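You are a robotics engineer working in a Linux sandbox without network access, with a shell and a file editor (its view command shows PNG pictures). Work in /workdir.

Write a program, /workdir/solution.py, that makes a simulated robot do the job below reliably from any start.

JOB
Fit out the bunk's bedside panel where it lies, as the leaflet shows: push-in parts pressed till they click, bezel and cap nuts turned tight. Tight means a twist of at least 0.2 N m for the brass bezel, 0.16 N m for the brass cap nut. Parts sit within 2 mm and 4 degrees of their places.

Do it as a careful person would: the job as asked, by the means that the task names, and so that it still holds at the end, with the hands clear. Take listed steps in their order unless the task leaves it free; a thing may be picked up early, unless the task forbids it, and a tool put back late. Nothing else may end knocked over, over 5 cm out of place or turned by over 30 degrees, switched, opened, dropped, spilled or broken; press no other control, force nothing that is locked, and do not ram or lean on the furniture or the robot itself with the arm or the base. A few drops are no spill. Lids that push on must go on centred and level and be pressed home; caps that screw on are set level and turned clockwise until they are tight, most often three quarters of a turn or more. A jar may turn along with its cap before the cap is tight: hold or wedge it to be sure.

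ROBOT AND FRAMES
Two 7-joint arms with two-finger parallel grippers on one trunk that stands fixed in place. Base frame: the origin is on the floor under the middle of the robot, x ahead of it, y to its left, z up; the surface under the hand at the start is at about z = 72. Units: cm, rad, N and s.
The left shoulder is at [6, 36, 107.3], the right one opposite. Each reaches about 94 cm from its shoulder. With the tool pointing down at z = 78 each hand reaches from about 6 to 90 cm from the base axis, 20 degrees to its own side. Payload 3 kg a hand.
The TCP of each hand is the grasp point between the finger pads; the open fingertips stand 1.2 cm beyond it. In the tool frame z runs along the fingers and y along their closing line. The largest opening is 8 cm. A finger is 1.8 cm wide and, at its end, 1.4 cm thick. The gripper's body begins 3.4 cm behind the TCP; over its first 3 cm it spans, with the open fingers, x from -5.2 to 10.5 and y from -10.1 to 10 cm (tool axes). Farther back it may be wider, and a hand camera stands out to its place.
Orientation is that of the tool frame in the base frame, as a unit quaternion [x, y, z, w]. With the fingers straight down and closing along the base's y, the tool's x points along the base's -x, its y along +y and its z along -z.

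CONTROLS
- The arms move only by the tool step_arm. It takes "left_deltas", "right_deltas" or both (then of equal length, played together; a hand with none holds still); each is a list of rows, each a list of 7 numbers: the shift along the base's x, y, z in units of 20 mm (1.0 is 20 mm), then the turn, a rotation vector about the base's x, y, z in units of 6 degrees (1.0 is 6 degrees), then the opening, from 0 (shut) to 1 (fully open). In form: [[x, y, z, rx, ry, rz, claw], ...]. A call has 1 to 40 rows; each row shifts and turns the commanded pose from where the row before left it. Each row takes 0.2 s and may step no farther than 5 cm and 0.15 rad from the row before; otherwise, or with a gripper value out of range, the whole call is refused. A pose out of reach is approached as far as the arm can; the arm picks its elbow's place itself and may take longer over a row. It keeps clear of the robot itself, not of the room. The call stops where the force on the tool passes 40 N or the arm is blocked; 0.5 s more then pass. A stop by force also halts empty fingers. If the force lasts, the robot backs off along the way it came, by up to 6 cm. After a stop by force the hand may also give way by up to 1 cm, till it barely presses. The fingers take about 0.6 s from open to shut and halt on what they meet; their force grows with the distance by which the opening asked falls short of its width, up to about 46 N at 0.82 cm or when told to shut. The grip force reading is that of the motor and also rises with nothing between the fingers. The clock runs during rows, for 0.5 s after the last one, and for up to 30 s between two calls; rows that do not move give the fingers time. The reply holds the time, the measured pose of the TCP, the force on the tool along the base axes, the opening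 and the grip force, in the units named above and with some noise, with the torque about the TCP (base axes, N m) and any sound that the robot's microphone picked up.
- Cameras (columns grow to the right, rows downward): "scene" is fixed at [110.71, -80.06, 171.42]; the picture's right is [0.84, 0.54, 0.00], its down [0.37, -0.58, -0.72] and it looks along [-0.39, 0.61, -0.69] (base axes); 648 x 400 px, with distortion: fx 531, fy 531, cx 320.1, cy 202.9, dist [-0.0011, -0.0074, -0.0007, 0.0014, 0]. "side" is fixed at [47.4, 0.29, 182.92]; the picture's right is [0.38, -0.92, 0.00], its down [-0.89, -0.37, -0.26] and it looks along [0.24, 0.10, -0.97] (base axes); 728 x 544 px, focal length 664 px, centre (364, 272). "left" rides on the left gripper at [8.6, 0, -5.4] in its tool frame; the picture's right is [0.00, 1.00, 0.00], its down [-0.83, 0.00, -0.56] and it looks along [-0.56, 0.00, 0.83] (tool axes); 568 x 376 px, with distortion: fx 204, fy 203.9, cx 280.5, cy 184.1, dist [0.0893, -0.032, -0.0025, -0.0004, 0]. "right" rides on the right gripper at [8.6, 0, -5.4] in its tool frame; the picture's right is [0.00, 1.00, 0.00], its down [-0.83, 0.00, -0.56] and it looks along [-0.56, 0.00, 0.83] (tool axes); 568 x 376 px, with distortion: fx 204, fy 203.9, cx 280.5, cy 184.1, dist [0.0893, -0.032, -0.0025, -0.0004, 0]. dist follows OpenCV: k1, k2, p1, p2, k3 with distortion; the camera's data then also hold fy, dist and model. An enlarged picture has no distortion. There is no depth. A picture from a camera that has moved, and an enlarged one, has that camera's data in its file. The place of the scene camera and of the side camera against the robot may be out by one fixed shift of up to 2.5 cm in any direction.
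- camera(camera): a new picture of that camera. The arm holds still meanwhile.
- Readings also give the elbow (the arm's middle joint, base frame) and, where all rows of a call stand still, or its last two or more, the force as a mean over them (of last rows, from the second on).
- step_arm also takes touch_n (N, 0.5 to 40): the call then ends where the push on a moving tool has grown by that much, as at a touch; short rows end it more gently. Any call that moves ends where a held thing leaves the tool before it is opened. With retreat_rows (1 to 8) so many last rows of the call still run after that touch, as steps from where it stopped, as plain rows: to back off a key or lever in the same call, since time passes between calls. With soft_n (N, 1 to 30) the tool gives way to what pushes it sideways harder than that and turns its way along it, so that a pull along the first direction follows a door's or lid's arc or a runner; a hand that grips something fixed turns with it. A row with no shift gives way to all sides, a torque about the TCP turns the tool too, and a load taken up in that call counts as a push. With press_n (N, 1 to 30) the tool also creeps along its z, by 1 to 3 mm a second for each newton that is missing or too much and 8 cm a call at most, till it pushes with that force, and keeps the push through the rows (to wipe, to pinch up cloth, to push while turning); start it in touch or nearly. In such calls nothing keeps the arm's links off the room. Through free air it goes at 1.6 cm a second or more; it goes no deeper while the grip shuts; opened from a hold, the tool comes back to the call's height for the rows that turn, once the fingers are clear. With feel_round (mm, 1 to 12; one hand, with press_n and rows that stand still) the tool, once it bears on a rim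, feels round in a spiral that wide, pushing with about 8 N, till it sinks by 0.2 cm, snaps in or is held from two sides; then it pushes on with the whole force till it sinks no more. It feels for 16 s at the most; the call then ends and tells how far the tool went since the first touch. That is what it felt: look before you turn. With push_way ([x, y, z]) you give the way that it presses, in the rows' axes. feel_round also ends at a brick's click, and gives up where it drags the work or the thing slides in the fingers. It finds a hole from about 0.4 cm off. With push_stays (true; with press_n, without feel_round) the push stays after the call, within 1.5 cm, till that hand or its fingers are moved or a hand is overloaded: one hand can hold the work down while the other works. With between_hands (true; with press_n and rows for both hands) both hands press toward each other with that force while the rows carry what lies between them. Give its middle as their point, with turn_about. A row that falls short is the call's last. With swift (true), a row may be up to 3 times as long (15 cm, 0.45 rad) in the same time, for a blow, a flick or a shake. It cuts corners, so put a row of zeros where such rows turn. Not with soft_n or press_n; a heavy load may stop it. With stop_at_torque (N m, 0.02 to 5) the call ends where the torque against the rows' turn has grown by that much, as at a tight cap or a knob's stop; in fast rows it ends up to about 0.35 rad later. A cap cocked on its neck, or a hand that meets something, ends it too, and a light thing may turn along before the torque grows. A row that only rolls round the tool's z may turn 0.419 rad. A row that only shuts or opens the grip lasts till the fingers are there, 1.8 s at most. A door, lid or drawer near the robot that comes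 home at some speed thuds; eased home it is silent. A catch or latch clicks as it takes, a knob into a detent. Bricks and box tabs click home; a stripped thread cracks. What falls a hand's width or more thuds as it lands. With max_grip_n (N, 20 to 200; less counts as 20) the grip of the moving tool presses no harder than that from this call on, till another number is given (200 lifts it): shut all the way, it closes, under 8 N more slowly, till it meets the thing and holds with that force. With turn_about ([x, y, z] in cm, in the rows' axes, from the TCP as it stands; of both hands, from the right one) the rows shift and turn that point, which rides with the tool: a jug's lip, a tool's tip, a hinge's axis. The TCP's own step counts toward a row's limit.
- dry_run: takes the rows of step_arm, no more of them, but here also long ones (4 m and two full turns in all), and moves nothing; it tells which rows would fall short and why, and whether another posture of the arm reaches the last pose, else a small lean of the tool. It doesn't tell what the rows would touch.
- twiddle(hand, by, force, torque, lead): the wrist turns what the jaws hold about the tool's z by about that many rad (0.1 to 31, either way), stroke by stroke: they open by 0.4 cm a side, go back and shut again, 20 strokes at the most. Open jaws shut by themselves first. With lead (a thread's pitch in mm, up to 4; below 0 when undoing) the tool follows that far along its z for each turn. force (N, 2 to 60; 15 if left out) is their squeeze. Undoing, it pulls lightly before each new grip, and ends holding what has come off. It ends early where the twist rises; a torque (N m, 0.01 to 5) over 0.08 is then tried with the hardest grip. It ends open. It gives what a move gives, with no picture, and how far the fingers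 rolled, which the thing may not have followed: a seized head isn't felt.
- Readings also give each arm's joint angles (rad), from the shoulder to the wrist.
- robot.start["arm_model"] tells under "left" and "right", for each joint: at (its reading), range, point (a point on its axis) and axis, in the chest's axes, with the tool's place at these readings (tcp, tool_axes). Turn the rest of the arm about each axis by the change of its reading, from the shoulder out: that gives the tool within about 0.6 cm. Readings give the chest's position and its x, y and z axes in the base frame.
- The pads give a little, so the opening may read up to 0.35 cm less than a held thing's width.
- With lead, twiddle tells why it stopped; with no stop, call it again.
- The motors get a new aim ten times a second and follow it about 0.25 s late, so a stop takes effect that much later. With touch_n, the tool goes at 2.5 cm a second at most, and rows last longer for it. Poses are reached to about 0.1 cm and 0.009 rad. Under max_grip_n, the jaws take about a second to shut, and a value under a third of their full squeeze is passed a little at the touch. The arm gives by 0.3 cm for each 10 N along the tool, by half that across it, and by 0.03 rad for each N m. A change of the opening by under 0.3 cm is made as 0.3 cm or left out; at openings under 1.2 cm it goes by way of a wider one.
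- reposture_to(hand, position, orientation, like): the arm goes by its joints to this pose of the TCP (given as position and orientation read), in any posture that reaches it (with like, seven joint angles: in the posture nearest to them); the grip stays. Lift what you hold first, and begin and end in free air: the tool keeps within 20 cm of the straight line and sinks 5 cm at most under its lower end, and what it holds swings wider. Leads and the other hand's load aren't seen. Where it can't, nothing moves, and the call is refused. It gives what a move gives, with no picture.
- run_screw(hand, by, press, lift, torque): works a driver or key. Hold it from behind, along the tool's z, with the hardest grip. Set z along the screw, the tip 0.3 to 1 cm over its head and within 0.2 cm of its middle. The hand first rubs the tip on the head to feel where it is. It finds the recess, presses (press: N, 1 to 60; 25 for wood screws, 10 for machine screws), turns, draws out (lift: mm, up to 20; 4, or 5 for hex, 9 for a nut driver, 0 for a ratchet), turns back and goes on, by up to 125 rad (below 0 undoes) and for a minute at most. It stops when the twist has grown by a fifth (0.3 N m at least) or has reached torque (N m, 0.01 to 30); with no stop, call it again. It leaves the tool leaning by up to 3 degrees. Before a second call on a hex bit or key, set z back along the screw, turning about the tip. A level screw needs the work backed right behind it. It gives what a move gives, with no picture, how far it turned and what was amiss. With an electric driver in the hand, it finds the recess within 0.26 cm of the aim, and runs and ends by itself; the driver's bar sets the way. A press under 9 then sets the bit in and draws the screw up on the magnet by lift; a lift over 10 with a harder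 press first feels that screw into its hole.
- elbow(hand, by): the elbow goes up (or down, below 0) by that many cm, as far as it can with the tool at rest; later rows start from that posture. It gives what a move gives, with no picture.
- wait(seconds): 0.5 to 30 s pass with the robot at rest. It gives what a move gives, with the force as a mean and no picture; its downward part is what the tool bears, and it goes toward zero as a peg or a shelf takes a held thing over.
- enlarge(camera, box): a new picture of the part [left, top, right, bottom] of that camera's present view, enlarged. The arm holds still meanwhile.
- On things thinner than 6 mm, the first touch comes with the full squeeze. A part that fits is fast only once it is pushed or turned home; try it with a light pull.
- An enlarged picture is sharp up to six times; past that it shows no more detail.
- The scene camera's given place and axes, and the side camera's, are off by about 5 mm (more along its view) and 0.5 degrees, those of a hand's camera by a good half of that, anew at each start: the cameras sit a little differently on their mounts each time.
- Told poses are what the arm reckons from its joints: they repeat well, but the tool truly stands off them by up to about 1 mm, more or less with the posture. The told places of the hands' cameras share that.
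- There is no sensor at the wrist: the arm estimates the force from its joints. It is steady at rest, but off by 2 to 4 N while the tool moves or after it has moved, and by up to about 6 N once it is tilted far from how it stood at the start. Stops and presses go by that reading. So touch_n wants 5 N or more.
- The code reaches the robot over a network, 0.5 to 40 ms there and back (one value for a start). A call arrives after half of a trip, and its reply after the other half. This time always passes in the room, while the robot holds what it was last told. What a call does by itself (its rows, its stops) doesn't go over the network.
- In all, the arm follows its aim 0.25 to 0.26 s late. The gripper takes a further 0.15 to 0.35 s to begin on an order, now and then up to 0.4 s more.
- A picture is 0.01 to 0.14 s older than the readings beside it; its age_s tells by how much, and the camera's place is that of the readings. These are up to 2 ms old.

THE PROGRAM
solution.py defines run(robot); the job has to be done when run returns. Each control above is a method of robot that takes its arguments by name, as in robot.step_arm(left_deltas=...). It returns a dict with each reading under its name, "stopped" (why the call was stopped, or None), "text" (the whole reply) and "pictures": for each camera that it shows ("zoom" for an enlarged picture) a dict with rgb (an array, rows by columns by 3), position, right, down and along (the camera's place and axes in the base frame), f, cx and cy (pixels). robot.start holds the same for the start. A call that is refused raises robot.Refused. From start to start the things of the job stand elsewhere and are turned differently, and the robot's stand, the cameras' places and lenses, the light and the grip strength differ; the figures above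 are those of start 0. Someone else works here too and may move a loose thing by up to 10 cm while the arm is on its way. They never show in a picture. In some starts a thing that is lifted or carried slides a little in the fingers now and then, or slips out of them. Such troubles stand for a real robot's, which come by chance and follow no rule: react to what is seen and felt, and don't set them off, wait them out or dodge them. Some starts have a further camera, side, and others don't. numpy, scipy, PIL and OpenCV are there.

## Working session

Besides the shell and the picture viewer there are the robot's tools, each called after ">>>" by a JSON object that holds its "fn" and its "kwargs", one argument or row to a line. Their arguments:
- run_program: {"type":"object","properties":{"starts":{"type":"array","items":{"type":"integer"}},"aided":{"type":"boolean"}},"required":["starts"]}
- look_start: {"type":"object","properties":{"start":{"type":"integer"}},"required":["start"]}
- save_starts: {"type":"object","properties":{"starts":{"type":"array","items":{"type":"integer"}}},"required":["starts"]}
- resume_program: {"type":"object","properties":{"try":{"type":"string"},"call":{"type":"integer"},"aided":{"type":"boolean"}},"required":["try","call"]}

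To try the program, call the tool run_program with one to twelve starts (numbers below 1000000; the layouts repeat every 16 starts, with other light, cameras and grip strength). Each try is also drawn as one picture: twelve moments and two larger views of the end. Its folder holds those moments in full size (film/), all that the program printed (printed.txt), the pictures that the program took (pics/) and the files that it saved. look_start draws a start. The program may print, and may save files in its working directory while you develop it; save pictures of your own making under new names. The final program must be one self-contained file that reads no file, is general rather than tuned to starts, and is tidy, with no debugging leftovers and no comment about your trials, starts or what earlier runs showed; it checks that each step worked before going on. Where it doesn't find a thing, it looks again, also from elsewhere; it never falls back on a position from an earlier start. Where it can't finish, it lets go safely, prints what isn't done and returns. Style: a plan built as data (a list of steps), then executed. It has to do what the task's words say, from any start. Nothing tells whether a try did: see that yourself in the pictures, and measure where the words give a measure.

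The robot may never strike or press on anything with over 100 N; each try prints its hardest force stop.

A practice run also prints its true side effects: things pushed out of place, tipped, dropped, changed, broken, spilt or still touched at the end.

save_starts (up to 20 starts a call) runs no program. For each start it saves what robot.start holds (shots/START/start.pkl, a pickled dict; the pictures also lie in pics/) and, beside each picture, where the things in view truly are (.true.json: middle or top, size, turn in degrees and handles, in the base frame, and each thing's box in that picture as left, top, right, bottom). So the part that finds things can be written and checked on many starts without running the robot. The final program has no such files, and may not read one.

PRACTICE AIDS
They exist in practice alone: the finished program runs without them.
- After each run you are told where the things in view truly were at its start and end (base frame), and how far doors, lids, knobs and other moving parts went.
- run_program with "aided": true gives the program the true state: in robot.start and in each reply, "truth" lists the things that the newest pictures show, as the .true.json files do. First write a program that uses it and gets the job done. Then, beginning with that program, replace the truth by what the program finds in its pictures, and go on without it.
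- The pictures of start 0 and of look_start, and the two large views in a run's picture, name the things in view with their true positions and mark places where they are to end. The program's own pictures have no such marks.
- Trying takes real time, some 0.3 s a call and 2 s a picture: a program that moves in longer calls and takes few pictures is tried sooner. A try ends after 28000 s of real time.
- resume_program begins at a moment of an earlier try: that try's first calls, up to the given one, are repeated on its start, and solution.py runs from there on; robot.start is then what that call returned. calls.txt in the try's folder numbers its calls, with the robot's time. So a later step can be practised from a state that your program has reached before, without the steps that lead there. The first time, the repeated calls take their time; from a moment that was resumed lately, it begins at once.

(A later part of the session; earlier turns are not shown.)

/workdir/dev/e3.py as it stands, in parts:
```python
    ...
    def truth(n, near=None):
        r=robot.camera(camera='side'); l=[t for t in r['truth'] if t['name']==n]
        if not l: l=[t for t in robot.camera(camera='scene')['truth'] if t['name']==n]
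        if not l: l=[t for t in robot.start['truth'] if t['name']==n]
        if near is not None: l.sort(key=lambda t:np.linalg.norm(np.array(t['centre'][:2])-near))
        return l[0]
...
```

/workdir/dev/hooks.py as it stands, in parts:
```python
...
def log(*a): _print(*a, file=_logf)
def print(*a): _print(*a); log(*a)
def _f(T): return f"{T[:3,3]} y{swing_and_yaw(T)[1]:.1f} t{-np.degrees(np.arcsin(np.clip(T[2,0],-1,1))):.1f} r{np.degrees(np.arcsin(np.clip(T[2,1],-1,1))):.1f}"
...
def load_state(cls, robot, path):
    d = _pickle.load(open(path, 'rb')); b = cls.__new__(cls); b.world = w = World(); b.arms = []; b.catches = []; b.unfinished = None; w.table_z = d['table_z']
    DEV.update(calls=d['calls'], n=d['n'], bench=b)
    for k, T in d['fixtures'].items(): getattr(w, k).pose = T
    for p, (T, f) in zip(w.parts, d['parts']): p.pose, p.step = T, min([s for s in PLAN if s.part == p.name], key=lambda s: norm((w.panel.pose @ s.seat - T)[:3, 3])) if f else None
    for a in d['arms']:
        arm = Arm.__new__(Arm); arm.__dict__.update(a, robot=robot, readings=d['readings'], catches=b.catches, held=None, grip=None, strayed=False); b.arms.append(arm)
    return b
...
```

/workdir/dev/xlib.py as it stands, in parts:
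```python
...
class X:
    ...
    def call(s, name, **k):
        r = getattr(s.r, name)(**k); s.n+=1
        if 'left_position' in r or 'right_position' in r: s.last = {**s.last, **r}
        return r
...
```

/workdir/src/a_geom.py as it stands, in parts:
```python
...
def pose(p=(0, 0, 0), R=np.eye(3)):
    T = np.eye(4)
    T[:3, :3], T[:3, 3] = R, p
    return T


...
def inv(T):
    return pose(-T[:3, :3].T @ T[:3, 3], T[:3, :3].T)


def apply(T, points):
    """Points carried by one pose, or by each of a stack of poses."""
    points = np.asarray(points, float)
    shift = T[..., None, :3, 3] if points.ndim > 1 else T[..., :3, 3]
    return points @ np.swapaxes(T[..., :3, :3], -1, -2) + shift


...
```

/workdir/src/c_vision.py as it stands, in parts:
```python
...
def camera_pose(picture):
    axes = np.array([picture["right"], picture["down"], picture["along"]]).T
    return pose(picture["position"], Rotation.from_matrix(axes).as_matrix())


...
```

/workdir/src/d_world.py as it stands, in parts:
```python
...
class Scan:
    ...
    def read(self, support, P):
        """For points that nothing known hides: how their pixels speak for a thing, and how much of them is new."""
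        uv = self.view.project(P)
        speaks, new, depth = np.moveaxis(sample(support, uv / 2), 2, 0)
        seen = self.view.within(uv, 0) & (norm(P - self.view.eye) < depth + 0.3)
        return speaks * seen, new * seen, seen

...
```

View /tmp/a.png

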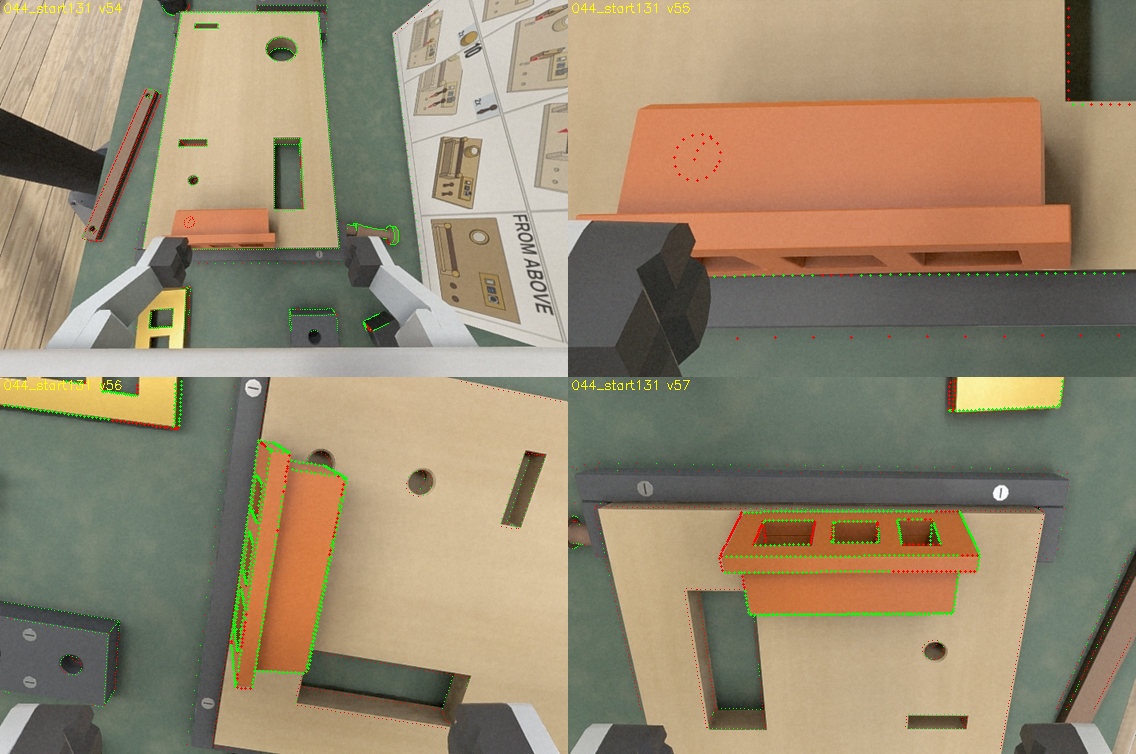

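```bash
cd /workdir; cat src/f_planner.py
```

```text
# -------------------------------------------------------- room for the hand

def ring(r, z):
    return np.array([turn(Z, a) @ (r, 0, z) for a in range(0, 360, 30)])


FINGER_POINTS = np.vstack([grid([-0.9, 0, 0.9], [0, 0.72, 1.45], [1.2]),
                           grid([-0.9, 0.9], [0, 0.72, 1.45], [0.3, -0.6]),
                           grid([-1.1, 0, 1.1], [2.05], [-1.4]), grid([-1.2, 0, 1.2], [1.2, 2.0, 2.7], [-2.3])])
BODY_POINTS = np.vstack([grid([-2, 0, 2], spread(-10, 10, 1.7), [-3.45]),
                         grid([-2.2, 2.2], spread(-10, 10, 2), [-7, -10.5]),
                         grid([-5.2, -3.6], [-1.5, 0, 1.5], [-4.2, -6.3, -8.5]),
                         *[grid([x], [-1.3, 0, 1.3], [z]) for x, z in ((9.64, -4.7), (7.56, -6.1), (11.04, -6.77))],
                         [(4.5, 0, -8.3), (6.5, 0, -7.3)], ring(4.7, -11), ring(4.7, -14), ring(4.7, -17)])
SLIDE = 2.8  # how much lower a part may come to hang when it slides in the fingers
CELL, MAP_CORNER, MAP_CELLS = 0.1, np.array([30.0, -85.0]), np.array([1000, 1700])


def finger_points(tools, widths, gaps):
    """Points around the room that the fingers sweep between a width and a wider gap."""
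    half = np.where(FINGER_POINTS[:, 1] > 0.3, np.reshape(gaps, (-1, 1)), np.reshape(widths, (-1, 1))) / 2
    one = FINGER_POINTS + half[..., None] * Y
    return apply(tools, np.concatenate([one, one * [1, -1, 1]], 1))


def cells_of(P):
    return np.clip(np.rint((P[..., :2] - MAP_CORNER) / CELL).astype(int), 0, MAP_CELLS - 1)


@cache
def tops_of(shape, packed_pose):
    """The cells that a shape covers and its height over each."""
    body = Body("", shape, "", np.frombuffer(packed_pose).reshape(4, 4))
    cells = cells_of(apply(body.pose, shape.corners))
    rows, columns = (np.arange(low, high + 1) for low, high in zip(cells.min(0), cells.max(0)))
    spots = grid(rows, columns, [0]) * CELL + [*MAP_CORNER, 150]
    tops = 150 - body.cast(spots, np.tile(-Z, (len(spots), 1)))
    return np.ix_(rows, columns), tops.reshape(len(rows), len(columns))


class Heights:
    """How high things stand over each spot, with narrow and wide margins around them."""

    def __init__(self, world, but=(), coming=()):
        self.floor = world.table_z
        self.exact = np.full(MAP_CELLS, self.floor, np.float32)
        for body in [*world.bodies(but), *coming]:
            window, tops = tops_of(body.shape, body.pose.tobytes())
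            self.exact[window] = np.maximum(self.exact[window], tops)
        self.tight, self.roomy, self.wide = (cv2.dilate(self.exact, np.ones((n, n), np.uint8)) for n in (3, 15, 81))

    @staticmethod
    def over(tops, P):
        cells = cells_of(P)
        return P[..., 2] - tops[cells[..., 0], cells[..., 1]]

    def room(self, arm, tools, widths, gaps):
        """How far each tool could sink before it comes too near to something, and what crowding costs."""
        fingers, body = finger_points(tools, widths, gaps), apply(tools, BODY_POINTS)
        tips = self.over(self.tight, fingers).min(1)
        hand = np.minimum(self.over(self.roomy, body).min(1),
                          self.over(self.wide, arm.posture(tools).housing).min(1) - 5.6)
        beside = self.over(self.roomy, fingers).min(1) < np.minimum(tips, 0.3) - 0.1
        crowding = 0.8 * beside + 0.5 * np.clip((0.3 - tips) / 0.2, 0, 1) + 2 * np.clip((0.8 - hand) / 0.55, 0, 1)
        return np.minimum(tips - 0.1, hand - 0.25), crowding

    def clear_above(self, arm, tool, least):
        """The pose so far above another, or farther, at which the fingers have room at any opening."""
        gaps = spread(0, OPEN, 1)
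        return raised(tool, max(least, 0.5 - self.room(arm, np.array([tool] * len(gaps)), gaps, gaps)[0].min()))

    def hidden(self, tools, spot):
        """Whether something stands between the hand's camera and a spot."""
        eyes = apply(tools, MOUNT[:3, 3])[:, None]
        return self.over(self.tight, spot + spread(0.15, 0.9, 0.07)[:, None] * (eyes - spot)).min(1) < 0

    def cruise(self, arm, way):
        """The poses of a way, raised until the hand and what it holds clear everything.

        A part is carried no higher than it has to be, so that it does not fall far if it slips.
        """
        tools = np.array(way)
        hand = [finger_points(tools, 0, OPEN), finger_points(tools, 0, arm.opening), apply(tools, BODY_POINTS)]
        load = [apply(tools @ arm.grip, arm.held.shape.hull)] if arm.held else []
        near = cv2.dilate(self.roomy, np.ones((21, 21), np.uint8))
        room = np.min([np.minimum(self.over(near, P) - margin, P[..., 2] - self.floor - 4.3).min(1)
                       for points, margin in ((hand, 1.2), (load, SLIDE)) for P in points], 0)
        rows = np.arange(len(way))
        fall = (1.5 if arm.held else 0) * np.maximum(abs(rows - rows[:, None]) - 1, 0)
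        levels = (np.where(room < 0, tools[:, 2, 3] - room, 0) - fall).max(1)
        return [raised(tool, max(level - tool[2, 3], 0)) for tool, level in zip(way, levels)]


# ------------------------------------------------------------------- grasps

@dataclass
class Grasps:
    tools: np.ndarray   # in the part's frame
    widths: np.ndarray
    gaps: np.ndarray    # the opening with which the fingers come and go
    costs: np.ndarray


class Contact:
    """How the pads of many tools meet a shape when they close on it from a gap."""

    def __init__(self, shape, tools, gap=OPEN, spacing=0.3):
        pad = grid(spread(-0.85, 0.85, spacing), [0], spread(-0.55, 1.15, spacing))
        lines = np.repeat(tools[:, :3, 1], len(pad), 0)
        depths = [shape.cast(apply(tools, pad + side * gap / 2 * Y).reshape(-1, 3), -side * lines) for side in (1, -1)]
        faces = gap / 2 - np.minimum(depths, 99).reshape(2, len(tools), len(pad))
        outer = faces.max(2)
        touches = faces > outer[..., None] - 0.06
        spots = (touches[..., None] * pad).sum(2) / touches.sum(2)[..., None]
        radii = touches * norm(pad - spots[:, :, None])
        self.tools, self.widths = tools.copy(), outer.sum(0)
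        self.tools[:, :3, 3] += tools[:, :3, 1] * (outer[0] - outer[1])[:, None] / 2
        self.spot, self.skew = spots.mean(0), norm(spots[0] - spots[1])
        self.span, self.moment = radii.max(2).min(0), radii.mean(2).min(0)
        self.hull = apply(np.linalg.inv(self.tools), shape.hull)

    @property
    def sound(self):
        """Whether the pads have a hold and no other part of the hand is in the way."""
        hull = self.hull
        by_finger = hull * [1, 0, 1] + (np.abs(hull) - self.widths[:, None, None] / 2) * Y
        clear = (PALM.distance(hull).min(1) > 0.25) & (norm(hull - MOUNT[:3, 3]).min(1) > 3.0)
        for link, T in FINGER[1:]:
            clear &= link.distance(apply(inv(T), by_finger)).min(1) > 0
        return clear & (self.widths > 0.4) & (self.widths < OPEN - 0.7) & (self.span > 0.22)

    @property
    def costs(self):
        return 0.5 / (0.25 + self.span) + 0.05 / (0.03 + self.moment) + abs(self.spot[:, 0])


def pinch_grasps(shape, axis, points, web=None):
    """The grasps that close along one axis of a shape, from all round that axis.

    To pinch the web between a pocket and the part's end, the fingers open by just that much and go in from above.
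    """
    tools = np.array([pose(p, np.array([np.cross(y, z), y, z]).T) for p in points for y in (axis, -axis)
                      for z in (turn(axis, a) @ np.roll(axis, 1) for a in range(0, 360, 15))])
    contact = Contact(shape, tools, 2.0 if web else OPEN, 0.15 if web else 0.3)
    tools, widths, sound = contact.tools, contact.widths, contact.sound & (contact.skew < (0.5 if web else 0.1))
    gaps = np.minimum(widths + web if web else np.full(len(tools), np.ptp(shape.hull @ axis) + 1.0), OPEN)
    if web:
        on_the_way = finger_points(tools, gaps, gaps) + grid([0], [-0.15, 0.15], spread(0, 1.5, 0.1))[:, None, None]
        sound &= (shape.distance(on_the_way).min((0, 2)) > -0.02) & (lean_of(tools) < 35)
    lever = norm(np.cross(shape.middle - apply(tools, contact.spot[:, None])[:, 0], tools[:, :3, 1]))
    out_of_sight = np.maximum(contact.hull[..., 0].max(1) - 8.5, 0)
    costs = contact.costs + 0.15 * lever + 0.6 * out_of_sight + 3.0 * bool(web)
    return [values[sound] for values in (tools, widths, gaps, costs)]


@cache
def grasps_of(kind):
    pinches = [pinch_grasps(kind.shape, *pinch) for pinch in kind.pinches]
    return Grasps(*(np.concatenate(values) for values in zip(*pinches)))


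def rough_grasps(part, arms, heights):
    """Grasps for a part at the end of the reach or in a corner: on whatever edges and faces the pads can meet."""
    arm = min(arms, key=lambda arm: norm(arm.shoulder - part.middle))
    points, tools = apply(part.pose, part.shape.hull), []
    far = norm(arm.shoulder - part.middle) > 85
    bearings = heading(part.middle - arm.shoulder) + (spread(-60, 60, 6) if far else spread(-180, 174, 6))
    for bearing, lean, side in itertools.product(bearings, spread(0, 45, 4) if far else (0, 15, 30), (1, -1)):
        own = points @ turn(Z, bearing)
        (near, right, low), (beyond, left, top) = own.min(0), own.max(0)
        if left - right < OPEN - 0.5:
            spots = grid(spread(near, beyond, max(0.35, (beyond - near) / 14)), [(left + right) / 2],
                         spread(low + 1.4, top + 1.1, 0.3)) @ turn(Z, bearing).T
            tools += [pointing(p, bearing + 90 - 90 * side, side * lean) for p in spots]
    tools = np.reshape(tools, (-1, 4, 4))
    tools = tools[np.isfinite(arm.posture(tools).cost)]
    tools = tools[::len(tools) // 12000 + 1]
    extents = np.ptp(tools[:, :3, 1] @ points.T, axis=1)
    tools = tools[heights.room(arm, tools, extents, extents + 1)[0] > 0]
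    contact = Contact(part.shape, inv(part.pose) @ tools[::len(tools) // 2500 + 1], spacing=0.15)
    extents = np.ptp(contact.hull[..., 1], axis=1)
    short, skew = 1 - contact.widths / extents, contact.skew / extents
    sound = contact.sound & (short < 0.06) & (skew < 0.4)
    costs = contact.costs + 30 * short + 3 * skew + 0.3 * abs(contact.hull[..., 0].mean(1))
    best = np.argsort(np.where(sound, costs, np.inf))[:min(sound.sum(), 500)]
    return Grasps(contact.tools[best], contact.widths[best], np.minimum(extents[best] + 1, OPEN), costs[best])


# ---------------------------------------------------------- planning a move

SPINS = np.array([placed(yaw=yaw) for yaw in range(0, 360, 15)])
SPOTS = np.vstack([grid([-9.0, -1.5, 9.0], [-16, -8, 0.5, 8, 16], [0]),
                   grid([-14, -6], [-38, -29, 29, 38], [-PANEL_HEIGHT])])
MOVE_COST = 4.0


@dataclass
class Place:
    """Where a part lies or can be put."""
    pose: np.ndarray
    cost: float = 0.0
    host: Body = None       # what it goes into
    travel: float = 0.0     # how far it goes into that
    hold: float = 0.0       # how far it has to be in before it may be let go
    step: Step = None       # the step of the plan, if this is its seat
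    spare: float = 0.0      # how far above this place the hand may run out of room

    def poses(self, kind):
        """The poses that all come to the same here."""
        alike = kind.alike if self.step else []
        return self.pose @ (SPINS if kind.round else np.array([np.eye(4), *alike]))


@dataclass
class Move:
    """A part is carried to a place, or, with no width between the fingers, dragged there under their tips."""
    part: Part
    arm: Arm
    grasp: np.ndarray   # the tool's pose in the part's frame
    width: float
    gap: float
    place: Place
    goal: np.ndarray    # the part's pose there
    cost: float
    rough: bool = True  # whether the part may turn as the fingers close

    @property
    def entered(self):
        """Whether the part is already in the hole that it is meant for."""
        offset = (self.part.pose - self.goal)[:3, 3]
        return bool(self.place.host) and norm(offset[:2]) < 1 and offset[2] < self.place.travel + 0.3


def cheapest(moves):
    return min((move for move in moves if move and np.isfinite(move.cost)), key=lambda move: move.cost, default=None)


class Planner:
    """Finds the cheapest series of moves that brings a part to its seat, with room for what is coming."""

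    def __init__(self, world, arms, part, step, coming=(), gone=()):
        self.world, self.arms, self.part, self.kind = world, arms, part, part.kind
        self.grasps, self.heights = grasps_of(part.kind), Heights(world, [part, *gone], coming)
        spare = 0 if step.how == "screw" else step.travel - step.hold
        self.seat = Place(world.panel.pose @ step.seat, 0.0, world.panel, step.travel, step.hold, step, spare)

    def rate(self, place, grasps, heights):
        """For each arm and grasp: what it costs to hold the part so at a place, and the tool's pose for that."""
        step, tools = place.step, place.poses(self.kind)[:, None] @ grasps.tools
        leans, rolls = lean_of(tools), abs(tools[..., 2, 1])
        most = 61 if step is None else 1 if step.how == "screw" else 46
        foot = place.pose[:3, 3] + place.travel * Z if place.host else apply(place.pose, self.kind.shape.middle)
        costs = np.full((len(self.arms), *leans.shape), np.inf)
        for a, arm in enumerate(self.arms):
            k, g = np.nonzero((leans < most) & (rolls < (0.2 if place.host else 0.55)))
            strain = arm.posture(tools[k, g]).cost
            k, g, strain = (values[np.isfinite(strain)] for values in (k, g, strain))
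            if len(k):
                room, crowding = heights.room(arm, tools[k, g], grasps.widths[g], grasps.gaps[g])
                blind = heights.hidden(pose((place.travel + 2) * Z) @ tools[k, g], foot + 0.3 * Z)
                overhead = norm((apply(tools[k, g], MOUNT[:3, 3]) - foot)[:, :2]) < 3
                sight = np.array([leans[k, g], rolls[k, g], np.maximum(-tools[k, g, 2, 0], 0), blind, overhead]).T @ (
                    (0.17, 8, 4, 3, 0) if step else (0.015, 8, 0.5, 1.5, 4 * bool(place.host)))
                short = (room < 0) * (1 - 0.5 * room)
                turning = (8 * norm(grasps.tools[g, :2, 3]) + 2 * strain) * bool(step and step.how == "screw")
                costs[a, k, g] = np.where(room < -place.spare, np.inf, strain + crowding + sight + short + turning)
        return costs.min(1), tools[costs.argmin(1), np.arange(len(grasps.tools))]

    def stations(self, rests):
        """The places where the part can be put down to be gripped anew."""
        kind, heights, places = self.kind, self.heights, []
        for rest, spot in itertools.product(rests, SPOTS):
            hull = apply(rest, kind.shape.hull)
            feet, on_end = hull[hull[:, 2] < 0.06], abs(rest[2, 2]) > 0.9
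            footing = np.ptp(feet[:, :2], axis=0).max() / hull[:, 2].max()
            rolls = kind.round and not on_end
            for yaw in [] if footing < 0.2 else [0] if kind.round and on_end else range(0, 360, 30):
                T = self.world.panel.pose @ placed(*spot, yaw)
                towards_edge = abs((T @ rest)[1, 2]) * (self.part.name != "peg")
                borne = (np.abs(heights.over(heights.exact, apply(T, feet))) < 0.1).mean() > 0.95
                if borne and heights.over(heights.roomy, apply(T, hull)).min() > -0.05 and self.on_table(apply(T, hull)):
                    places.append(Place(T @ rest, rolls * (1.5 + 12 * towards_edge) + 3 * (footing < 0.48)))
        if self.part.name == "peg":
            block = self.world.block
            places += [Place(block.pose @ placed(0, y, 0.4), 0.0, block, 1.4, 1.2) for y in (-2.4, 2.4)]
        return places

    def on_table(self, points):
        return apply(inv(self.world.panel.pose), points)[:, 0].min() > -18.5

    def routes(self, rests):
        """Places to go to, each with the least cost of the moves that are still needed from there."""
        places = [self.seat, *self.stations(rests)]
        holds = np.array([self.rate(place, self.grasps, self.heights)[0] for place in places])
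        costs, onward = [place.cost for place in places], np.r_[0, np.full(len(places) - 1, np.inf)]
        for _ in range(4):
            ends = (holds + (onward + costs)[:, None, None]).min(0) + self.grasps.costs + MOVE_COST
            onward[1:] = (holds[1:] + ends).min((1, 2))
        return [(cost, place) for cost, place in zip(onward + costs, places) if np.isfinite(cost)]

    def grip_cost(self, shift=0.0):
        """What it costs to grip the part where it lies, or after a shift."""
        picks, _ = self.rate(Place(shifted(self.part.pose, shift)), self.grasps, self.heights)
        return (picks + self.grasps.costs).min()

    def best_move(self, routes, grasps, heights):
        part, best = self.part, None
        picks, pick_tools = self.rate(Place(part.pose), grasps, heights)
        for tool in part.failures:
            picks += 3.0 * (np.abs(pick_tools - tool).max((2, 3)) < 0.5)
        picks += grasps.costs + MOVE_COST
        for onward, place in sorted(routes, key=lambda route: route[0]):
            if onward + picks.min() >= (best.cost if best else np.inf):
                break
            holds, tools = self.rate(place, grasps, self.heights)
            a, g = np.unravel_index((picks + holds).argmin(), picks.shape)
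            grasp = inv(part.pose) @ pick_tools[a, g]
            best = cheapest([best, Move(part, self.arms[a], grasp, grasps.widths[g], grasps.gaps[g], place,
                                        tools[a, g] @ inv(grasp), picks[a, g] + holds[a, g] + onward,
                                        grasps is not self.grasps)])
        return best

    def plan(self, aside=False):
        """The move to make next, or None if the part cannot be brought to its seat."""
        kind, up, panel_z = self.kind, self.part.pose[2, :3], self.world.panel.pose[2, 3]
        heights = Heights(self.world, [self.part]) if aside else self.heights
        direct = None if aside else self.best_move([(0, self.seat)], self.grasps, heights)
        if direct and direct.cost < 9.5:
            return direct

        def as_it_lies(T):
            return T[2, :3] @ up > 0.9 or kind.round and abs(T[2, 2] - up[2]) < 0.2

        for rests in ([rest for rest in kind.rests if rest[2, 2] > 0.99 or as_it_lies(rest)], kind.rests):
            routes = self.routes(rests)
            if aside:
                routes = [(cost + 5 * (place.pose[2, 3] > panel_z - 0.1), place) for cost, place in routes
                          if not place.step]
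            move = self.best_move(routes, self.grasps, heights)
            if routes and (move is None or move.arm.posture(self.part.pose @ move.grasp).slack < 0.5):
                rough = rough_grasps(self.part, self.arms, heights)
                level = [(cost, replace(place, spare=1.2)) for cost, place in routes
                         if not place.host and as_it_lies(place.pose)]
                move = cheapest([move, self.best_move(level, rough, heights) if len(rough.tools) else None])
            if move:
                return move
        return None

    def drag(self):
        """A move that drags the part to where it can be gripped, or None."""
        part, heights, moves = self.part, self.heights, []
        hull = apply(part.pose, part.shape.hull)
        depths = part.cast(part.middle + grid([-0.7, 0, 0.7], [-0.7, 0, 0.7], [20]), np.tile(-Z, (9, 1)))
        crown = part.middle + max(20 - depths.min(), 0) * Z
        tools = np.array([pointing(crown, yaw, tilt) @ pose((-0.9 * np.sign(tilt), 0, -1.2))
                          for yaw in range(0, 360, 30) for tilt in range(-45, 46, 15)])
        awkward = 0.02 * lean_of(tools) + 0.5 * np.minimum(np.ptp(tools[:, :3, 1] @ hull.T, axis=1), 7)
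        for far, bearing in itertools.product((2, 3.5, 6, 9), range(0, 360, 20)):
            shift = turn(Z, bearing) @ (far, 0, 0)
            free = heights.over(heights.exact, hull + spread(0.1, 1, 0.1)[:, None, None] * shift).min() > -0.15
            grip = self.grip_cost(shift) if free and self.on_table(hull + shift) else np.inf
            for arm in self.arms if np.isfinite(grip) else []:
                costs = grip + 0.2 * far + 0.15 * np.ptp(hull @ unit(shift)) + 2 * MOVE_COST + awkward
                for way in (pose(t * shift) @ tools for t in (0, 0.5, 1)):
                    room, crowding = heights.room(arm, way, 0, 0)
                    costs += np.where(room > 0, (arm.posture(way).cost + crowding) / 3, np.inf)
                goal = shifted(part.pose, shift)
                moves.append(Move(part, arm, inv(part.pose) @ tools[costs.argmin()], 0, 0, Place(goal), goal, costs.min()))
        return cheapest(moves)

    def somewhere(self, move):
        """A move that puts the part down from the grip in which it is held."""
        grasp = inv(move.arm.grip)
        grasps = Grasps(grasp[None], np.array([move.width]), np.array([move.gap]), np.zeros(1))
        a, moves = self.arms.index(move.arm), []
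        for place in self.stations(self.kind.rests):
            holds, tools = self.rate(place, grasps, self.heights)
            cost = holds[a, 0] + place.cost + 0.05 * norm(place.pose[:3, 3] - self.part.middle)
            if not place.host:
                moves.append(replace(move, grasp=grasp, place=place, goal=tools[a, 0] @ inv(grasp), cost=cost, rough=True))
        back = self.part.former
        return cheapest(moves) or replace(move, grasp=grasp, place=Place(back), goal=back, rough=True)
```

```bash
cd /workdir; sed -n '/^class Arm/,$p' src/e_arm.py; for f in runs/0[2-4]*/log.txt; do grep -HE "^SLID (ledge|book)|TROUBLE.*(board|bar)" $f | cut -c6-130 | head -3; done | head -50
```

```text
class Arm:
    def __init__(self, robot, readings, catches, name):
        self.robot, self.readings, self.catches, self.name = robot, readings, catches, name
        self.side = 1 if name == "left" else -1
        self.shoulder = np.add(readings["chest position"], (6, 36 * self.side, 0))
        self.lens = robot.start["pictures"][name]
        self.told_offset = self.pose[:3, 3] - (camera_pose(self.lens) @ inv(MOUNT))[:3, 3]
        self.mount, self.table_rgb = MOUNT.copy(), None
        self.asked, self.parked, self.strayed = OPEN, False, False
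        self.held, self.grip = None, None  # the part in the hand, and its pose in the tool's frame

    def call(self, control, **arguments):
        try:
            reply = getattr(self.robot, control)(**arguments)
        except self.robot.Refused as refusal:
            raise Trouble(f"the robot refused: {refusal}") from refusal
        self.readings.update(reply)
        heard = " ".join(re.findall(r"^heard:.*", reply["text"], re.MULTILINE))
        self.catches += [sound != "pop" for sound in re.findall("snap|click|pop", heard)]
        if self.held:
            self.held.pose = self.pose @ self.grip
        return reply

    def read(self, name):
        return np.array(self.readings[f"{self.name}_{name}"], float)

    @property
    def pose(self):
        return pose(self.read("position"), Rotation.from_quat(self.read("orientation")).as_matrix())

    @property
    def joints(self):
        return self.read("joint angles")

    @property
    def opening(self):
        return float(self.read("gripper_width"))

    @property
    def gripping(self):
        return self.opening > 0.25

    def posture(self, tools):
        x, z = tools[..., :3, 0], tools[..., :3, 2]
        flange = tools[..., :3, 3] - HAND_LENGTH * z - self.shoulder
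        forearm = offset = unit(flange * [1, 1, 0])
        for _ in range(7):
            before, offset = offset, unit(forearm - dot(forearm, z) * z)
            wrist = flange - WRIST_OFFSET * offset
            reach, out = norm(wrist)[..., None], unit(wrist * [1, 1, 0])
            cosine = (FOREARM ** 2 + reach ** 2 - UPPER_ARM ** 2) / (2 * FOREARM * reach)
            slope = np.arcsin(wrist[..., 2:] / reach) - np.arccos(np.clip(cosine, -1, 1)) - FOREARM_BEND
            forearm = np.cos(slope) * out + np.sin(slope) * Z
        level = np.cross(Z, out)
        twist = np.arctan2(dot(z, level), dot(z, np.cross(level, forearm)))
        roll = -self.side * np.arctan2(dot(x, np.cross(offset, z)), -dot(x, offset))
        roll = np.radians(wrapped(np.degrees(roll - ROLL_MIDDLE)))
        housing = np.stack([self.shoulder + wrist + side * np.cross(offset, z) for side in (-7, 0, 7)], -2)
        bend = np.arctan2(dot(forearm, offset), dot(forearm, z)) * (dot(offset, before) > 0.99)
        return Posture(UPPER_ARM + FOREARM - reach[..., 0], twist[..., 0], bend[..., 0], roll[..., 0], housing)

    def way(self, start, goal, stride=3.5):
        """Poses that lead from one pose to another, with the yaw going the way that the wrist allows."""
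        (swing0, yaw0), (swing1, yaw1) = swing_and_yaw(start), swing_and_yaw(goal)
        ends = np.array([start, goal])
        bearings, rolls = heading(ends[:, :3, 3] - self.shoulder), np.degrees(self.posture(ends).roll)
        foreseen = bearings[1] - bearings[0] + self.side * (rolls[1] - rolls[0])
        spin = foreseen + wrapped(yaw1 - yaw0 - foreseen)
        shift, angle = goal[:3, 3] - start[:3, 3], norm(swing1 - swing0) + np.radians(abs(spin))
        rows = int(np.ceil(max(norm(shift) / stride, angle / 0.14, 1)))
        return [pose(start[:3, 3] + t * shift, Rotation.from_rotvec(swing0 + t * (swing1 - swing0)).as_matrix()
                     @ turn(Z, yaw0 + t * spin) @ DOWN) for t in np.arange(1, rows + 1) / rows]

    def follow(self, poses, opening=None, **options):
        """Moves through poses, one to a row, and gives the robot's reply."""
        self.asked, self.parked = self.asked if opening is None else opening, False
        rows = [[*(b[:3, 3] - a[:3, 3]) / 2, *np.degrees(rotvec(b[:3, :3] @ a[:3, :3].T)) / 6, self.asked / OPEN]
                for a, b in zip([self.pose, *poses], poses)]
        for i in range(0, len(rows), 40):
            reply = self.call("step_arm", **{f"{self.name}_deltas": np.array(rows[i:i + 40]).tolist()}, **options)
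            if self.held and "left the tool" in str(reply["stopped"]):
                lost, self.held = self.held, None
                raise Slip(f"the {lost.name} slipped out of the fingers")
            if reply["stopped"]:
                break
        return reply

    def go(self, goal, opening=None, stride=2.0, rest=1, **options):
        """Moves in a straight line."""
        return self.follow(self.way(self.pose, goal, stride) + [goal] * rest, opening, **options)

    def stay(self, rows, opening=None, **options):
        return self.follow([self.pose] * rows, opening, **options)

    def lookout(self, x, y, z, yaw, tilt):
        return pointing((x, y * self.side, z), yaw * self.side, tilt)

    def lookouts(self, spot, z, ways):
        """Poses over a spot, or as near to it as the arm reaches with ease."""
        out = (spot - self.shoulder) * [1, 1, 0]
        x, y, _ = self.shoulder + unit(out) * min(norm(out), 72)
        return [pointing((x, y, z + higher), heading(out) + self.side * yaw, tilt) for yaw, tilt, higher in ways]

    def picture(self, box):
        box = [int(round(edge)) for edge in box]
        return View(self.call("enlarge", camera=self.name, box=box)["pictures"]["zoom"], self)

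    def wide(self):
        return self.picture([0, 0, *self.lens["rgb"].shape[1::-1]])

    def zoom(self, points, margin=0.5):
        """An enlarged picture that holds the points and so many centimetres around them."""
        lens, size = self.lens, np.array(self.lens["rgb"].shape[1::-1])
        P = apply(inv(self.pose @ self.mount), points)
        depth = np.maximum(P[:, 2:], 1.0)
        flat = np.clip(P[:, :2] / depth, -1.3, 1.3)
        r2, (k1, k2) = np.minimum(dot(flat, flat), 2.5), lens["dist"][:2]
        uv = flat * (1 + k1 * r2 + k2 * r2 ** 2) * lens["f"] + [lens["cx"], lens["cy"]]
        reach = margin * lens["f"] / depth
        low, high = np.clip((uv - reach).min(0), 0, size), np.clip((uv + reach).max(0), 0, size)
        half = size / 2 * np.clip(((high - low) / size).max(), 1 / 6, 1)
        middle = np.clip((low + high) / 2, half, size - half)
        return self.picture([*middle - half, *middle + half])
025_start19/log.txt:TROUBLE in find : the ledge board is nowhere to be seen
025_start19/log.txt:TROUBLE in find : the ledge board is nowhere to be seen
025_start21/log.txt:TROUBLE in enter : the book bar does not sit in the fingers as it should
025_start21/log.txt:TROUBLE in enter : the book bar does not sit in the fingers as it should
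025_start29/log.txt:TROUBLE in find : the ledge board is nowhere to be seen
025_start29/log.txt:TROUBLE in find : the ledge board is nowhere to be seen
030_start21/log.txt:TROUBLE in sight : the book bar is not where it was
031_start9/log.txt:TROUBLE in next_move : there is no way to grip the book bar
031_start9/log.txt:TROUBLE in next_move : there is no way to grip the book bar
033_start35/log.txt:SLID ledge board [ 0.04 -0.01 -0.25] [-0.17  1.2  -0.29]
033_start35/log.txt:SLID ledge board [ 0.17 -0.03 -0.24] [-0.15  1.01 -0.03]
033_start35/log.txt:SLID ledge board [ 0.4   0.   -0.31] [ 0.03  1.11 -0.02]
037_start11/log.txt:SLID book bar [-0.06  0.01  0.1 ] [-0.    3.52  0.03]
044_start110/log.txt:SLID ledge board [-0.03 -0.02 -0.01] [ 0.31 16.03  0.  ]
044_start114/log.txt:SLID ledge board [ 0.32 -0.07  1.42] [-0.13  0.86 -0.2 ]
044_start114/log.txt:TROUBLE in carry : the ledge board was not gripped
044_start114/log.txt:TROUBLE in carry : the book bar slipped out of the fingers
044_start118/log.txt:SLID book bar [ 0.74  0.04 -0.09] [-0.03 -0.5   0.19]
044_start127/log.txt:TROUBLE in carry : the book bar slipped out of the fingers
044_start129/log.txt:SLID ledge board [0.2  0.   1.78] [  0.04 -12.34  -0.29]
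044_start129/log.txt:SLID ledge board [0.29 0.01 1.34] [-0.05  8.09  0.19]
044_start129/log.txt:TROUBLE in sight : the ledge board is not where it was
```

```bash
cd /workdir; cat runs/0[3-4]*/log.txt | grep -E "^SLID" | cut -c1-90 | awk 'NR%2==0' | head -60; cat src/b_plan.py | tail -30; cat dev/r_chaos.py | head -60
```

```text
SLID mounting frame [ 0.05 -0.01  0.35] [ 0.   -0.33 -0.05]
SLID switch cover [ 0.08 -0.    0.61] [ 0.19  0.12 -0.22]
SLID dimmer knob [-0.28 -0.03  0.1 ] [ 0.06  0.37 -0.03]
SLID ledge board [ 0.17 -0.03 -0.24] [-0.15  1.01 -0.03]
SLID ledge board [ 0.64 -0.   -0.27] [ 0.11 16.54 -0.14]
SLID left ledge bracket [0.01 0.01 0.6 ] [ 0.07 -1.08 -0.04]
SLID mounting frame [ 0.01 -0.04  0.55] [ 0.06 -0.6  -0.1 ]
SLID charging insert [-0.24 -0.    0.38] [-0.12 -8.94  0.11]
SLID brass cap nut [ 0.17 -0.04  0.23] [  0.03 -30.15  -0.04]
SLID peg [-0.27 -0.08  0.06] [ 0.22 -0.09 -0.05]
SLID peg [ 0.16  0.06 -0.07] [ 0.38  6.47 -0.03]
SLID peg [-0.26 -0.01  0.1 ] [ 0.02  0.39 -0.01]
SLID ledge board [-0.03 -0.02 -0.01] [ 0.31 16.03  0.  ]
SLID switch cover [-0.    0.    0.58] [ 0.09 -1.22 -0.13]
SLID ledge board [ 0.32 -0.07  1.42] [-0.13  0.86 -0.2 ]
SLID peg [-0.79  0.02 -0.55] [-0.23  0.19  0.36]
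SLID book bar [ 0.74  0.04 -0.09] [-0.03 -0.5   0.19]
SLID ledge board [0.29 0.01 1.34] [-0.05  8.09  0.19]
    hold: float = 0.0   # how far it has to be in before it may be let go
    press: tuple = None  # its height where fingertips can press it home, and their opening for that
    torque: float = 0.0
    pitch: float = 0.0  # mm


def seat(at, z, dx=0.0, dy=0.0):
    return placed(at[0] + dx, at[1] + dy, z, -90)


PLAN = [
    Step("mounting frame", seat(SWITCH_AT, -2.65), 2.65, hold=1.2, press=(3.4, 2.4)),
    Step("light can", seat(LAMP_AT, -2.4), 2.4, hold=1.2, press=(3.8, 3.0)),
    Step("rocker insert", seat(SWITCH_AT, -1.25, dy=3.02), 2.0, hold=1.0, press=(2.9, 0)),
    Step("charging insert", seat(SWITCH_AT, -1.25, dy=0.21), 2.0, hold=1.0, press=(2.9, 0)),
    Step("dimmer insert", seat(SWITCH_AT, -1.25, dy=-2.9), 2.0, hold=1.0, press=(2.9, 1.25)),
    Step("lamp module", seat(LAMP_AT, -0.4), 1.8, hold=1.0, press=(2.8, 0)),
    Step("switch cover", seat(SWITCH_AT, 0.0), 0.9, hold=0.5, press=(1.17, 2.9)),
    Step("opal lens", seat(LAMP_AT, 1.6), 0.8, "lay", hold=0.4, press=(1.3, 0)),
    Step("dimmer knob", seat(SWITCH_AT, 1.7, dy=-2.9), 0.95, hold=0.5, press=(1.57, 0)),
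    Step("brass bezel", seat(LAMP_AT, 0.3), 2.4, "screw", hold=2.1, torque=0.2, pitch=2.0),
    Step("left ledge bracket", seat(MORTISES_AT[0], 0.0), 1.4, hold=0.9, press=(5, 0)),
    Step("right ledge bracket", seat(MORTISES_AT[1], 0.0), 1.4, hold=0.9, press=(5, 0)),
    Step("ledge board", seat((-8.75, 5.0), 0.0), 5.0, "lay", hold=3.0, press=(5, 0)),
    Step("book bar", seat((-4.75, 5.0), 5.0), 2.0, "lay", hold=1.2, press=(1.0, 0)),
    Step("brass cap nut", seat(MORTISES_AT[0], 6.0, dx=2.0), 1.0, "screw", hold=0.27, torque=0.16, pitch=1.0),
    Step("brass cap nut", seat(MORTISES_AT[1], 6.0, dx=2.0), 1.0, "screw", hold=0.27, torque=0.16, pitch=1.0),
    Step("peg", seat(PEG_HOLES_AT[0], -1.4), 1.4, hold=0.8, press=(6.6, 0)),
    Step("peg", seat(PEG_HOLES_AT[1], -1.4), 1.4, hold=0.8, press=(6.6, 0)),
]
# practice only: lets go of parts in mid-carry, to exercise the recovery
_follow = Arm.follow
CH = dict(rng=None, left=0, steps=range(14, 18), per_step=2)
def _dropping(self, poses, opening=None, **o):
    b = DEV['bench']
    if not (self.held and len(poses) >= 6 and not o and CH['left'] > 0 and CH['rng'].random() < 0.7): return _follow(self, poses, opening, **o)
    H = Heights(b.world, [self.held]); P = apply(np.array(poses) @ self.grip, self.held.shape.hull)
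    rough = np.ptp(P[..., 2] - H.over(H.exact, P), axis=1) > 0.5
    w = 0.12 + rough; k = CH['rng'].choice(len(poses), p=w / w.sum())
    CH['left'] -= 1; name = self.held.name
    _follow(self, poses[:k + 1] + [poses[k]], None); _follow(self, [self.pose] * 2, min(self.opening + 1.5, 8)); r = _follow(self, [self.pose] * 5, 0.0)
    log('DROPPED', name, 'at', self.held.middle); truth(b, name)
    self.held = None; raise Slip(f'the {name} slipped out of the fingers')
Arm.follow = _dropping
def run(robot):
    b = Assembly(robot); CH['rng'] = np.random.default_rng(int(abs(robot.start['left_position'][0] * 1000 + robot.start['right_position'][1] * 77)))
    try:
        b.survey()
        for n in range(max(CH['steps']) + 1):
            CH['left'] = CH['per_step'] * (n in CH['steps']); b.complete(PLAN[n:])
    except (Trouble, robot.Refused) as t: print('Stopped at', n, PLAN[n].part, t)
    else: print('done')
```

```bash
cd /workdir; cat dev/hooks.py | cut -c1-210; cat dev/r_all.py; cat dev/r_tmp.py; cat dev/build.sh
```

```text
# ===== DEV HOOKS =====
import pickle as _pickle, time as _time, os as _os, traceback as _tb
from PIL import Image as _Image
np.set_printoptions(precision=2, suppress=True, linewidth=200)
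DEV = dict(n=0, calls=0, bench=None, tag='', verbose=True)
_print = print
_logf = open('log.txt', 'w', buffering=1)
def log(*a): _print(*a, file=_logf)
def print(*a): _print(*a); log(*a)
def _f(T): return f"{T[:3,3]} y{swing_and_yaw(T)[1]:.1f} t{-np.degrees(np.arcsin(np.clip(T[2,0],-1,1))):.1f} r{np.degrees(np.arcsin(np.clip(T[2,1],-1,1))):.1f}"
_call = Arm.call
def _logged(self, control, **k):
    r = _call(self, control, **k); DEV['calls'] += 1
    opts = {a: b for a, b in k.items() if not a.endswith('deltas')}
    rows = len(k.get(self.name + '_deltas', []))
    extra = [l.replace("the commanded pose now lies on the row's line, as far along as the tool got","").replace("the force on the tool changed by as much as was asked","TOUCH") for l in r["text"].split("\n") i
    if control != 'enlarge' or 'heard' in r['text']: log(f"   #{DEV['calls']} {r['clock']:.0f}s {self.name[0]} {control[:4]}{rows} {opts or ''} -> {_f(self.pose)} w{self.opening:.2f} F{self.read('contact_force'
    return r
Arm.call = _logged
_picture = Arm.picture
def _saved(self, box):
    v = _picture(self, box); DEV['n'] += 1; v.number = DEV['n']
    name = f"v{DEV['n']:03d}"
    _Image.fromarray(v.rgb).save(name + '.png')
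    w = DEV['bench'].world
    _pickle.dump(dict(arm=self.name, focal=v.focal, centre=v.centre, tool=v.tool, opening=self.opening, mount=self.mount, table_rgb=self.table_rgb,
                      held=w.parts.index(self.held) if self.held else None, grip=self.grip, table_z=w.table_z, tag=DEV['tag'],
                      fixtures={k: getattr(w, k).pose for k in ('panel', 'jig', 'rack', 'block', 'leaflet')},
                      parts=[(p.pose, p.fitted) for p in w.parts], truth=self.readings.get('truth')), open(name + '.pkl', 'wb'))
    log(f"   #{DEV['calls']} {name} {self.name[0]} zoom{v.focal/204:.1f} {DEV['tag']}")
    return v
Arm.picture = _saved
_best = Fitter.best
def _best_logged(self):
    f = _best(self)
    if DEV['verbose']: log(f"      fit {[b.name for b in self.bodies][:2]} views{[getattr(v,'number',0) for v in self.views]} shift{f.twist[:3]} turn{np.degrees(f.twist[3:6])} q{f.quality:.2f} len{f.length:.0f}
    return f
Fitter.best = _best_logged
_identify = identify
def identify(scan, blob, names):
    DEV['verbose'] = False; t = _time.process_time()
    m = _identify(scan, blob, names); DEV['verbose'] = True
    log(f"      identify {list(HUES)[blob.hue]} {blob.area:.0f} at{blob.middle}:", m and f"{m.name} {apply(m.pose, KINDS[m.name].shape.middle)} up{m.pose[2,:3]} x{heading(m.pose[:3,0]):.0f} z{heading(m.pose[:3,
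    return m
_init = Bench.__init__
def _init_logged(self, robot):
    _init(self, robot); DEV['bench'] = self
Bench.__init__ = _init_logged
def dump_state(bench, name):
    w = bench.world
    _pickle.dump(dict(calls=DEV['calls'], n=DEV['n'], table_z=w.table_z, fixtures={k: getattr(w, k).pose for k in ('panel', 'jig', 'rack', 'block', 'leaflet')},
        parts=[(p.pose, p.fitted) for p in w.parts], readings={k: v for k, v in bench.arms[0].readings.items() if k != 'pictures'},
        arms=[{k: getattr(a, k) for k in ('lens', 'told_offset', 'mount', 'table_rgb', 'asked', 'parked', 'shoulder', 'name', 'side')} for a in bench.arms]), open(name + '.state', 'wb'))
    log('STATE', name, 'after call', DEV['calls'])
def load_state(cls, robot, path):
    d = _pickle.load(open(path, 'rb')); b = cls.__new__(cls); b.world = w = World(); b.arms = []; b.catches = []; b.unfinished = None; w.table_z = d['table_z']
    DEV.update(calls=d['calls'], n=d['n'], bench=b)
    for k, T in d['fixtures'].items(): getattr(w, k).pose = T
    for p, (T, f) in zip(w.parts, d['parts']): p.pose, p.step = T, min([s for s in PLAN if s.part == p.name], key=lambda s: norm((w.panel.pose @ s.seat - T)[:3, 3])) if f else None
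    for a in d['arms']:
        arm = Arm.__new__(Arm); arm.__dict__.update(a, robot=robot, readings=d['readings'], catches=b.catches, held=None, grip=None, strayed=False); b.arms.append(arm)
    return b
def list_parts(w):
    for k in ('panel', 'rack', 'block', 'leaflet'): T = getattr(w, k).pose; log('  ', k, T[:3, 3], round(float(heading(T[:3, 0])), 1))
    for p in w.parts: log('  ', p.name, None if p.pose is None else f"{p.middle} up{p.pose[2,:3]} x{heading(p.pose[:3,0]):.0f} z{heading(p.pose[:3,2]):.0f}")
def describe(m,p):
    return f"{m.arm.name[0]} g{m.grasp[:3,3]} w{m.width:.2f} | {_f(p.pose@m.grasp)} -> {'SEAT' if m.place.step else 'DRAG' if not m.width else 'block' if m.place.host else 'put'} {_f(m.goal@m.grasp)} cost {m.co
def do_steps(b, first, last=18):
    for n in range(first, last): b.complete(PLAN[n:])
def _wrap(cls, name, before=None, after=None):
    f = getattr(cls, name)
    def g(self, *a, **k):
        if before: before(self, *a, **k)
        try: r = f(self, *a, **k)
        except Trouble as t:
            if not getattr(t, 'seen', False): log('TROUBLE in', name, ':', t); t.seen = True
            raise
        if after: after(self, r, *a, **k)
        return r
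    setattr(cls, name, g)
def _inpanel(self, part):
    T = inv(self.world.panel.pose) @ part.pose
    return f"{T[:3,3]} tilt{angle_between(T[:3,2],Z):.1f}"
_wrap(Assembly, 'carry', before=lambda s, move: log('MOVE', move.part.name, describe(move, move.part)))
_wrap(Assembly, 'sight', after=lambda s, r, arm, part, *a: part.kind.mistakes and log('      doubts', part.doubts))
_wrap(Assembly, 'enter', after=lambda s, r, arm, move: log('      entered', _inpanel(s, arm.held), 'room', r[1], 'home', _f(r[0])))
_wrap(Assembly, 'let_go', before=lambda s, arm, part, gap: log('      let go at', _inpanel(s, part)))
_wrap(Assembly, 'fit', after=lambda s, r, *a: log('FITTED', r))
_wrap(Assembly, 'recover', before=lambda s, *a: log('RECOVER'))
def truth(b, *names):
    r = b.arms[0].robot.camera(camera='scene'); DEV['calls'] += 1
    log('   TRUE', '; '.join(f"{t['name']} {t['centre']} yaw{t['yaw']} tilt{t['tilt']} z{t['foot_top_z']}" for t in r.get('truth', []) if any(n in t['name'] for n in names)), [l for l in r['text'].split('\n') i
    return r
_wrap(Assembly, 'complete', before=lambda s, steps: log('=== STEP', 18 - len(steps), steps[0].part, f"cpu{_time.process_time():.0f}"), after=lambda s, r, steps: dump_state(s, f's{19 - len(steps)}'))
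_wrap(Assembly, 'survey', after=lambda s, r: (list_parts(s.world), dump_state(s, 's0')))
_wrap(Assembly, 'seated', after=lambda s, r, arm, part, step: log('      seated', r, _inpanel(s, part), s.catches))
_wrap(Assembly, 'press_home', before=lambda s, part, *a: log('PRESS', part.name))
_wrap(Assembly, 'next_move')
_wrap(Assembly, 'find', before=lambda s, parts: all(p.pose is None for p in parts) and log('SEARCH', parts[0].name))
_wrap(Part, 'forget', before=lambda p: p.pose is not None and log('FORGET', p.name, p.middle))
_wrap(Assembly, 'check_grip', before=lambda s, arm, view: DEV.update(grip=arm.grip), after=lambda s, r, arm, view: (lambda T: (norm(T[:3,3]) > 0.25 or norm(rotvec(T[:3,:3])) > 0.06) and log('SLID', arm.held.nam
_locate = Search.best
def _locate_logged(self, *h):
    DEV['verbose'] = False; t = _time.process_time()
    m = _locate(self, *h); DEV['verbose'] = True
    log(f"LOCATE {m.name} views{[s.view.number for s in self.scans]} spot{self.spot} -> {apply(m.pose, self.part.shape.middle)} up{m.pose[2,:3]} x{heading(m.pose[:3,0]):.0f} z{heading(m.pose[:3,2]):.0f} score{m
    return m
Search.best = _locate_logged
_run = run
def run(robot):
    try: _run(robot)
    except Exception: print(_tb.format_exc()[-900:])
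    L = open('log.txt').read().split('\n')
    _print(f"calls {DEV['calls']} pics {DEV['n']} cpu {_time.process_time():.0f}", {k: sum(k in l for l in L) for k in ('MOVE', 'TROUBLE', 'SEARCH', 'LOCATE', 'SLID', 'PRESS', 'heard: pop', 'at 40 N')})
def run(robot):
    b = load_state(Assembly, robot, '/workdir/runs/037_start14/s15.state'); w = b.world
    arm = b.arms[1]; arm.call('wait', seconds=0.5); arm.parked = False; b.arms[0].parked = True
    part, step = w.loose('brass cap nut')[0], PLAN[15]
    goal = shifted(w.panel.pose @ step.seat, 0); goal[:2, 3] = arm.pose[:2, 3]
    tool = pointing(goal[:3, 3] + 1.9 * Z, 90); part.pose = goal
    move = Move(part, arm, inv(goal) @ tool, 2.5, 3.5, Place(goal, step=step), goal, 0)
    arm.held, arm.grip = part, inv(tool) @ goal
    b.tighten(arm, move, tool); b.stand_back()
#!/bin/bash
# dev build: sources + hooks + a runner
cd /workdir; if [ "$1" == final ]; then cat src/*.py > solution.py; else cat src/*.py dev/hooks.py "$@" > solution.py; fi; python -m py_compile solution.py && rm -rf __pycache__; wc -l solution.py
```

```bash
cd /workdir; cat > dev/r_tmp.py <<'E'
def run(robot):
    b = load_state(Assembly, robot, '/workdir/runs/044_start129/s12.state'); w = b.world
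    arm = b.arms[0]; arm.call('wait', seconds=0.5)
    r = truth(b, 'board', 'bracket', 'panel'); log(_f(arm.pose))
    out = dict(tool=arm.pose, scene=r['pictures']['scene'], truth=r.get('truth'))
    p = r['pictures']['scene']; P = apply(inv(camera_pose(p)), arm.pose[:3, 3] - 3 * Z); uv = P[:2] / P[2] * p['f'] + [p['cx'], p['cy']]
    box = [int(v) for v in (uv[0] - 65, uv[1] - 40, uv[0] + 65, uv[1] + 40)]
    z = robot.enlarge(camera='scene', box=box); out['zoom'] = z['pictures']['zoom']; log(z['text'][-600:])
    _Image.fromarray(out['zoom']['rgb']).save('scene_zoom.png'); _Image.fromarray(p['rgb']).save('scene.png')
    _pickle.dump(out, open('probe.pkl', 'wb'))
    print(open('log.txt').read()[-1500:])
E
dev/build.sh dev/r_tmp.py
```

```text
2472 solution.py
```

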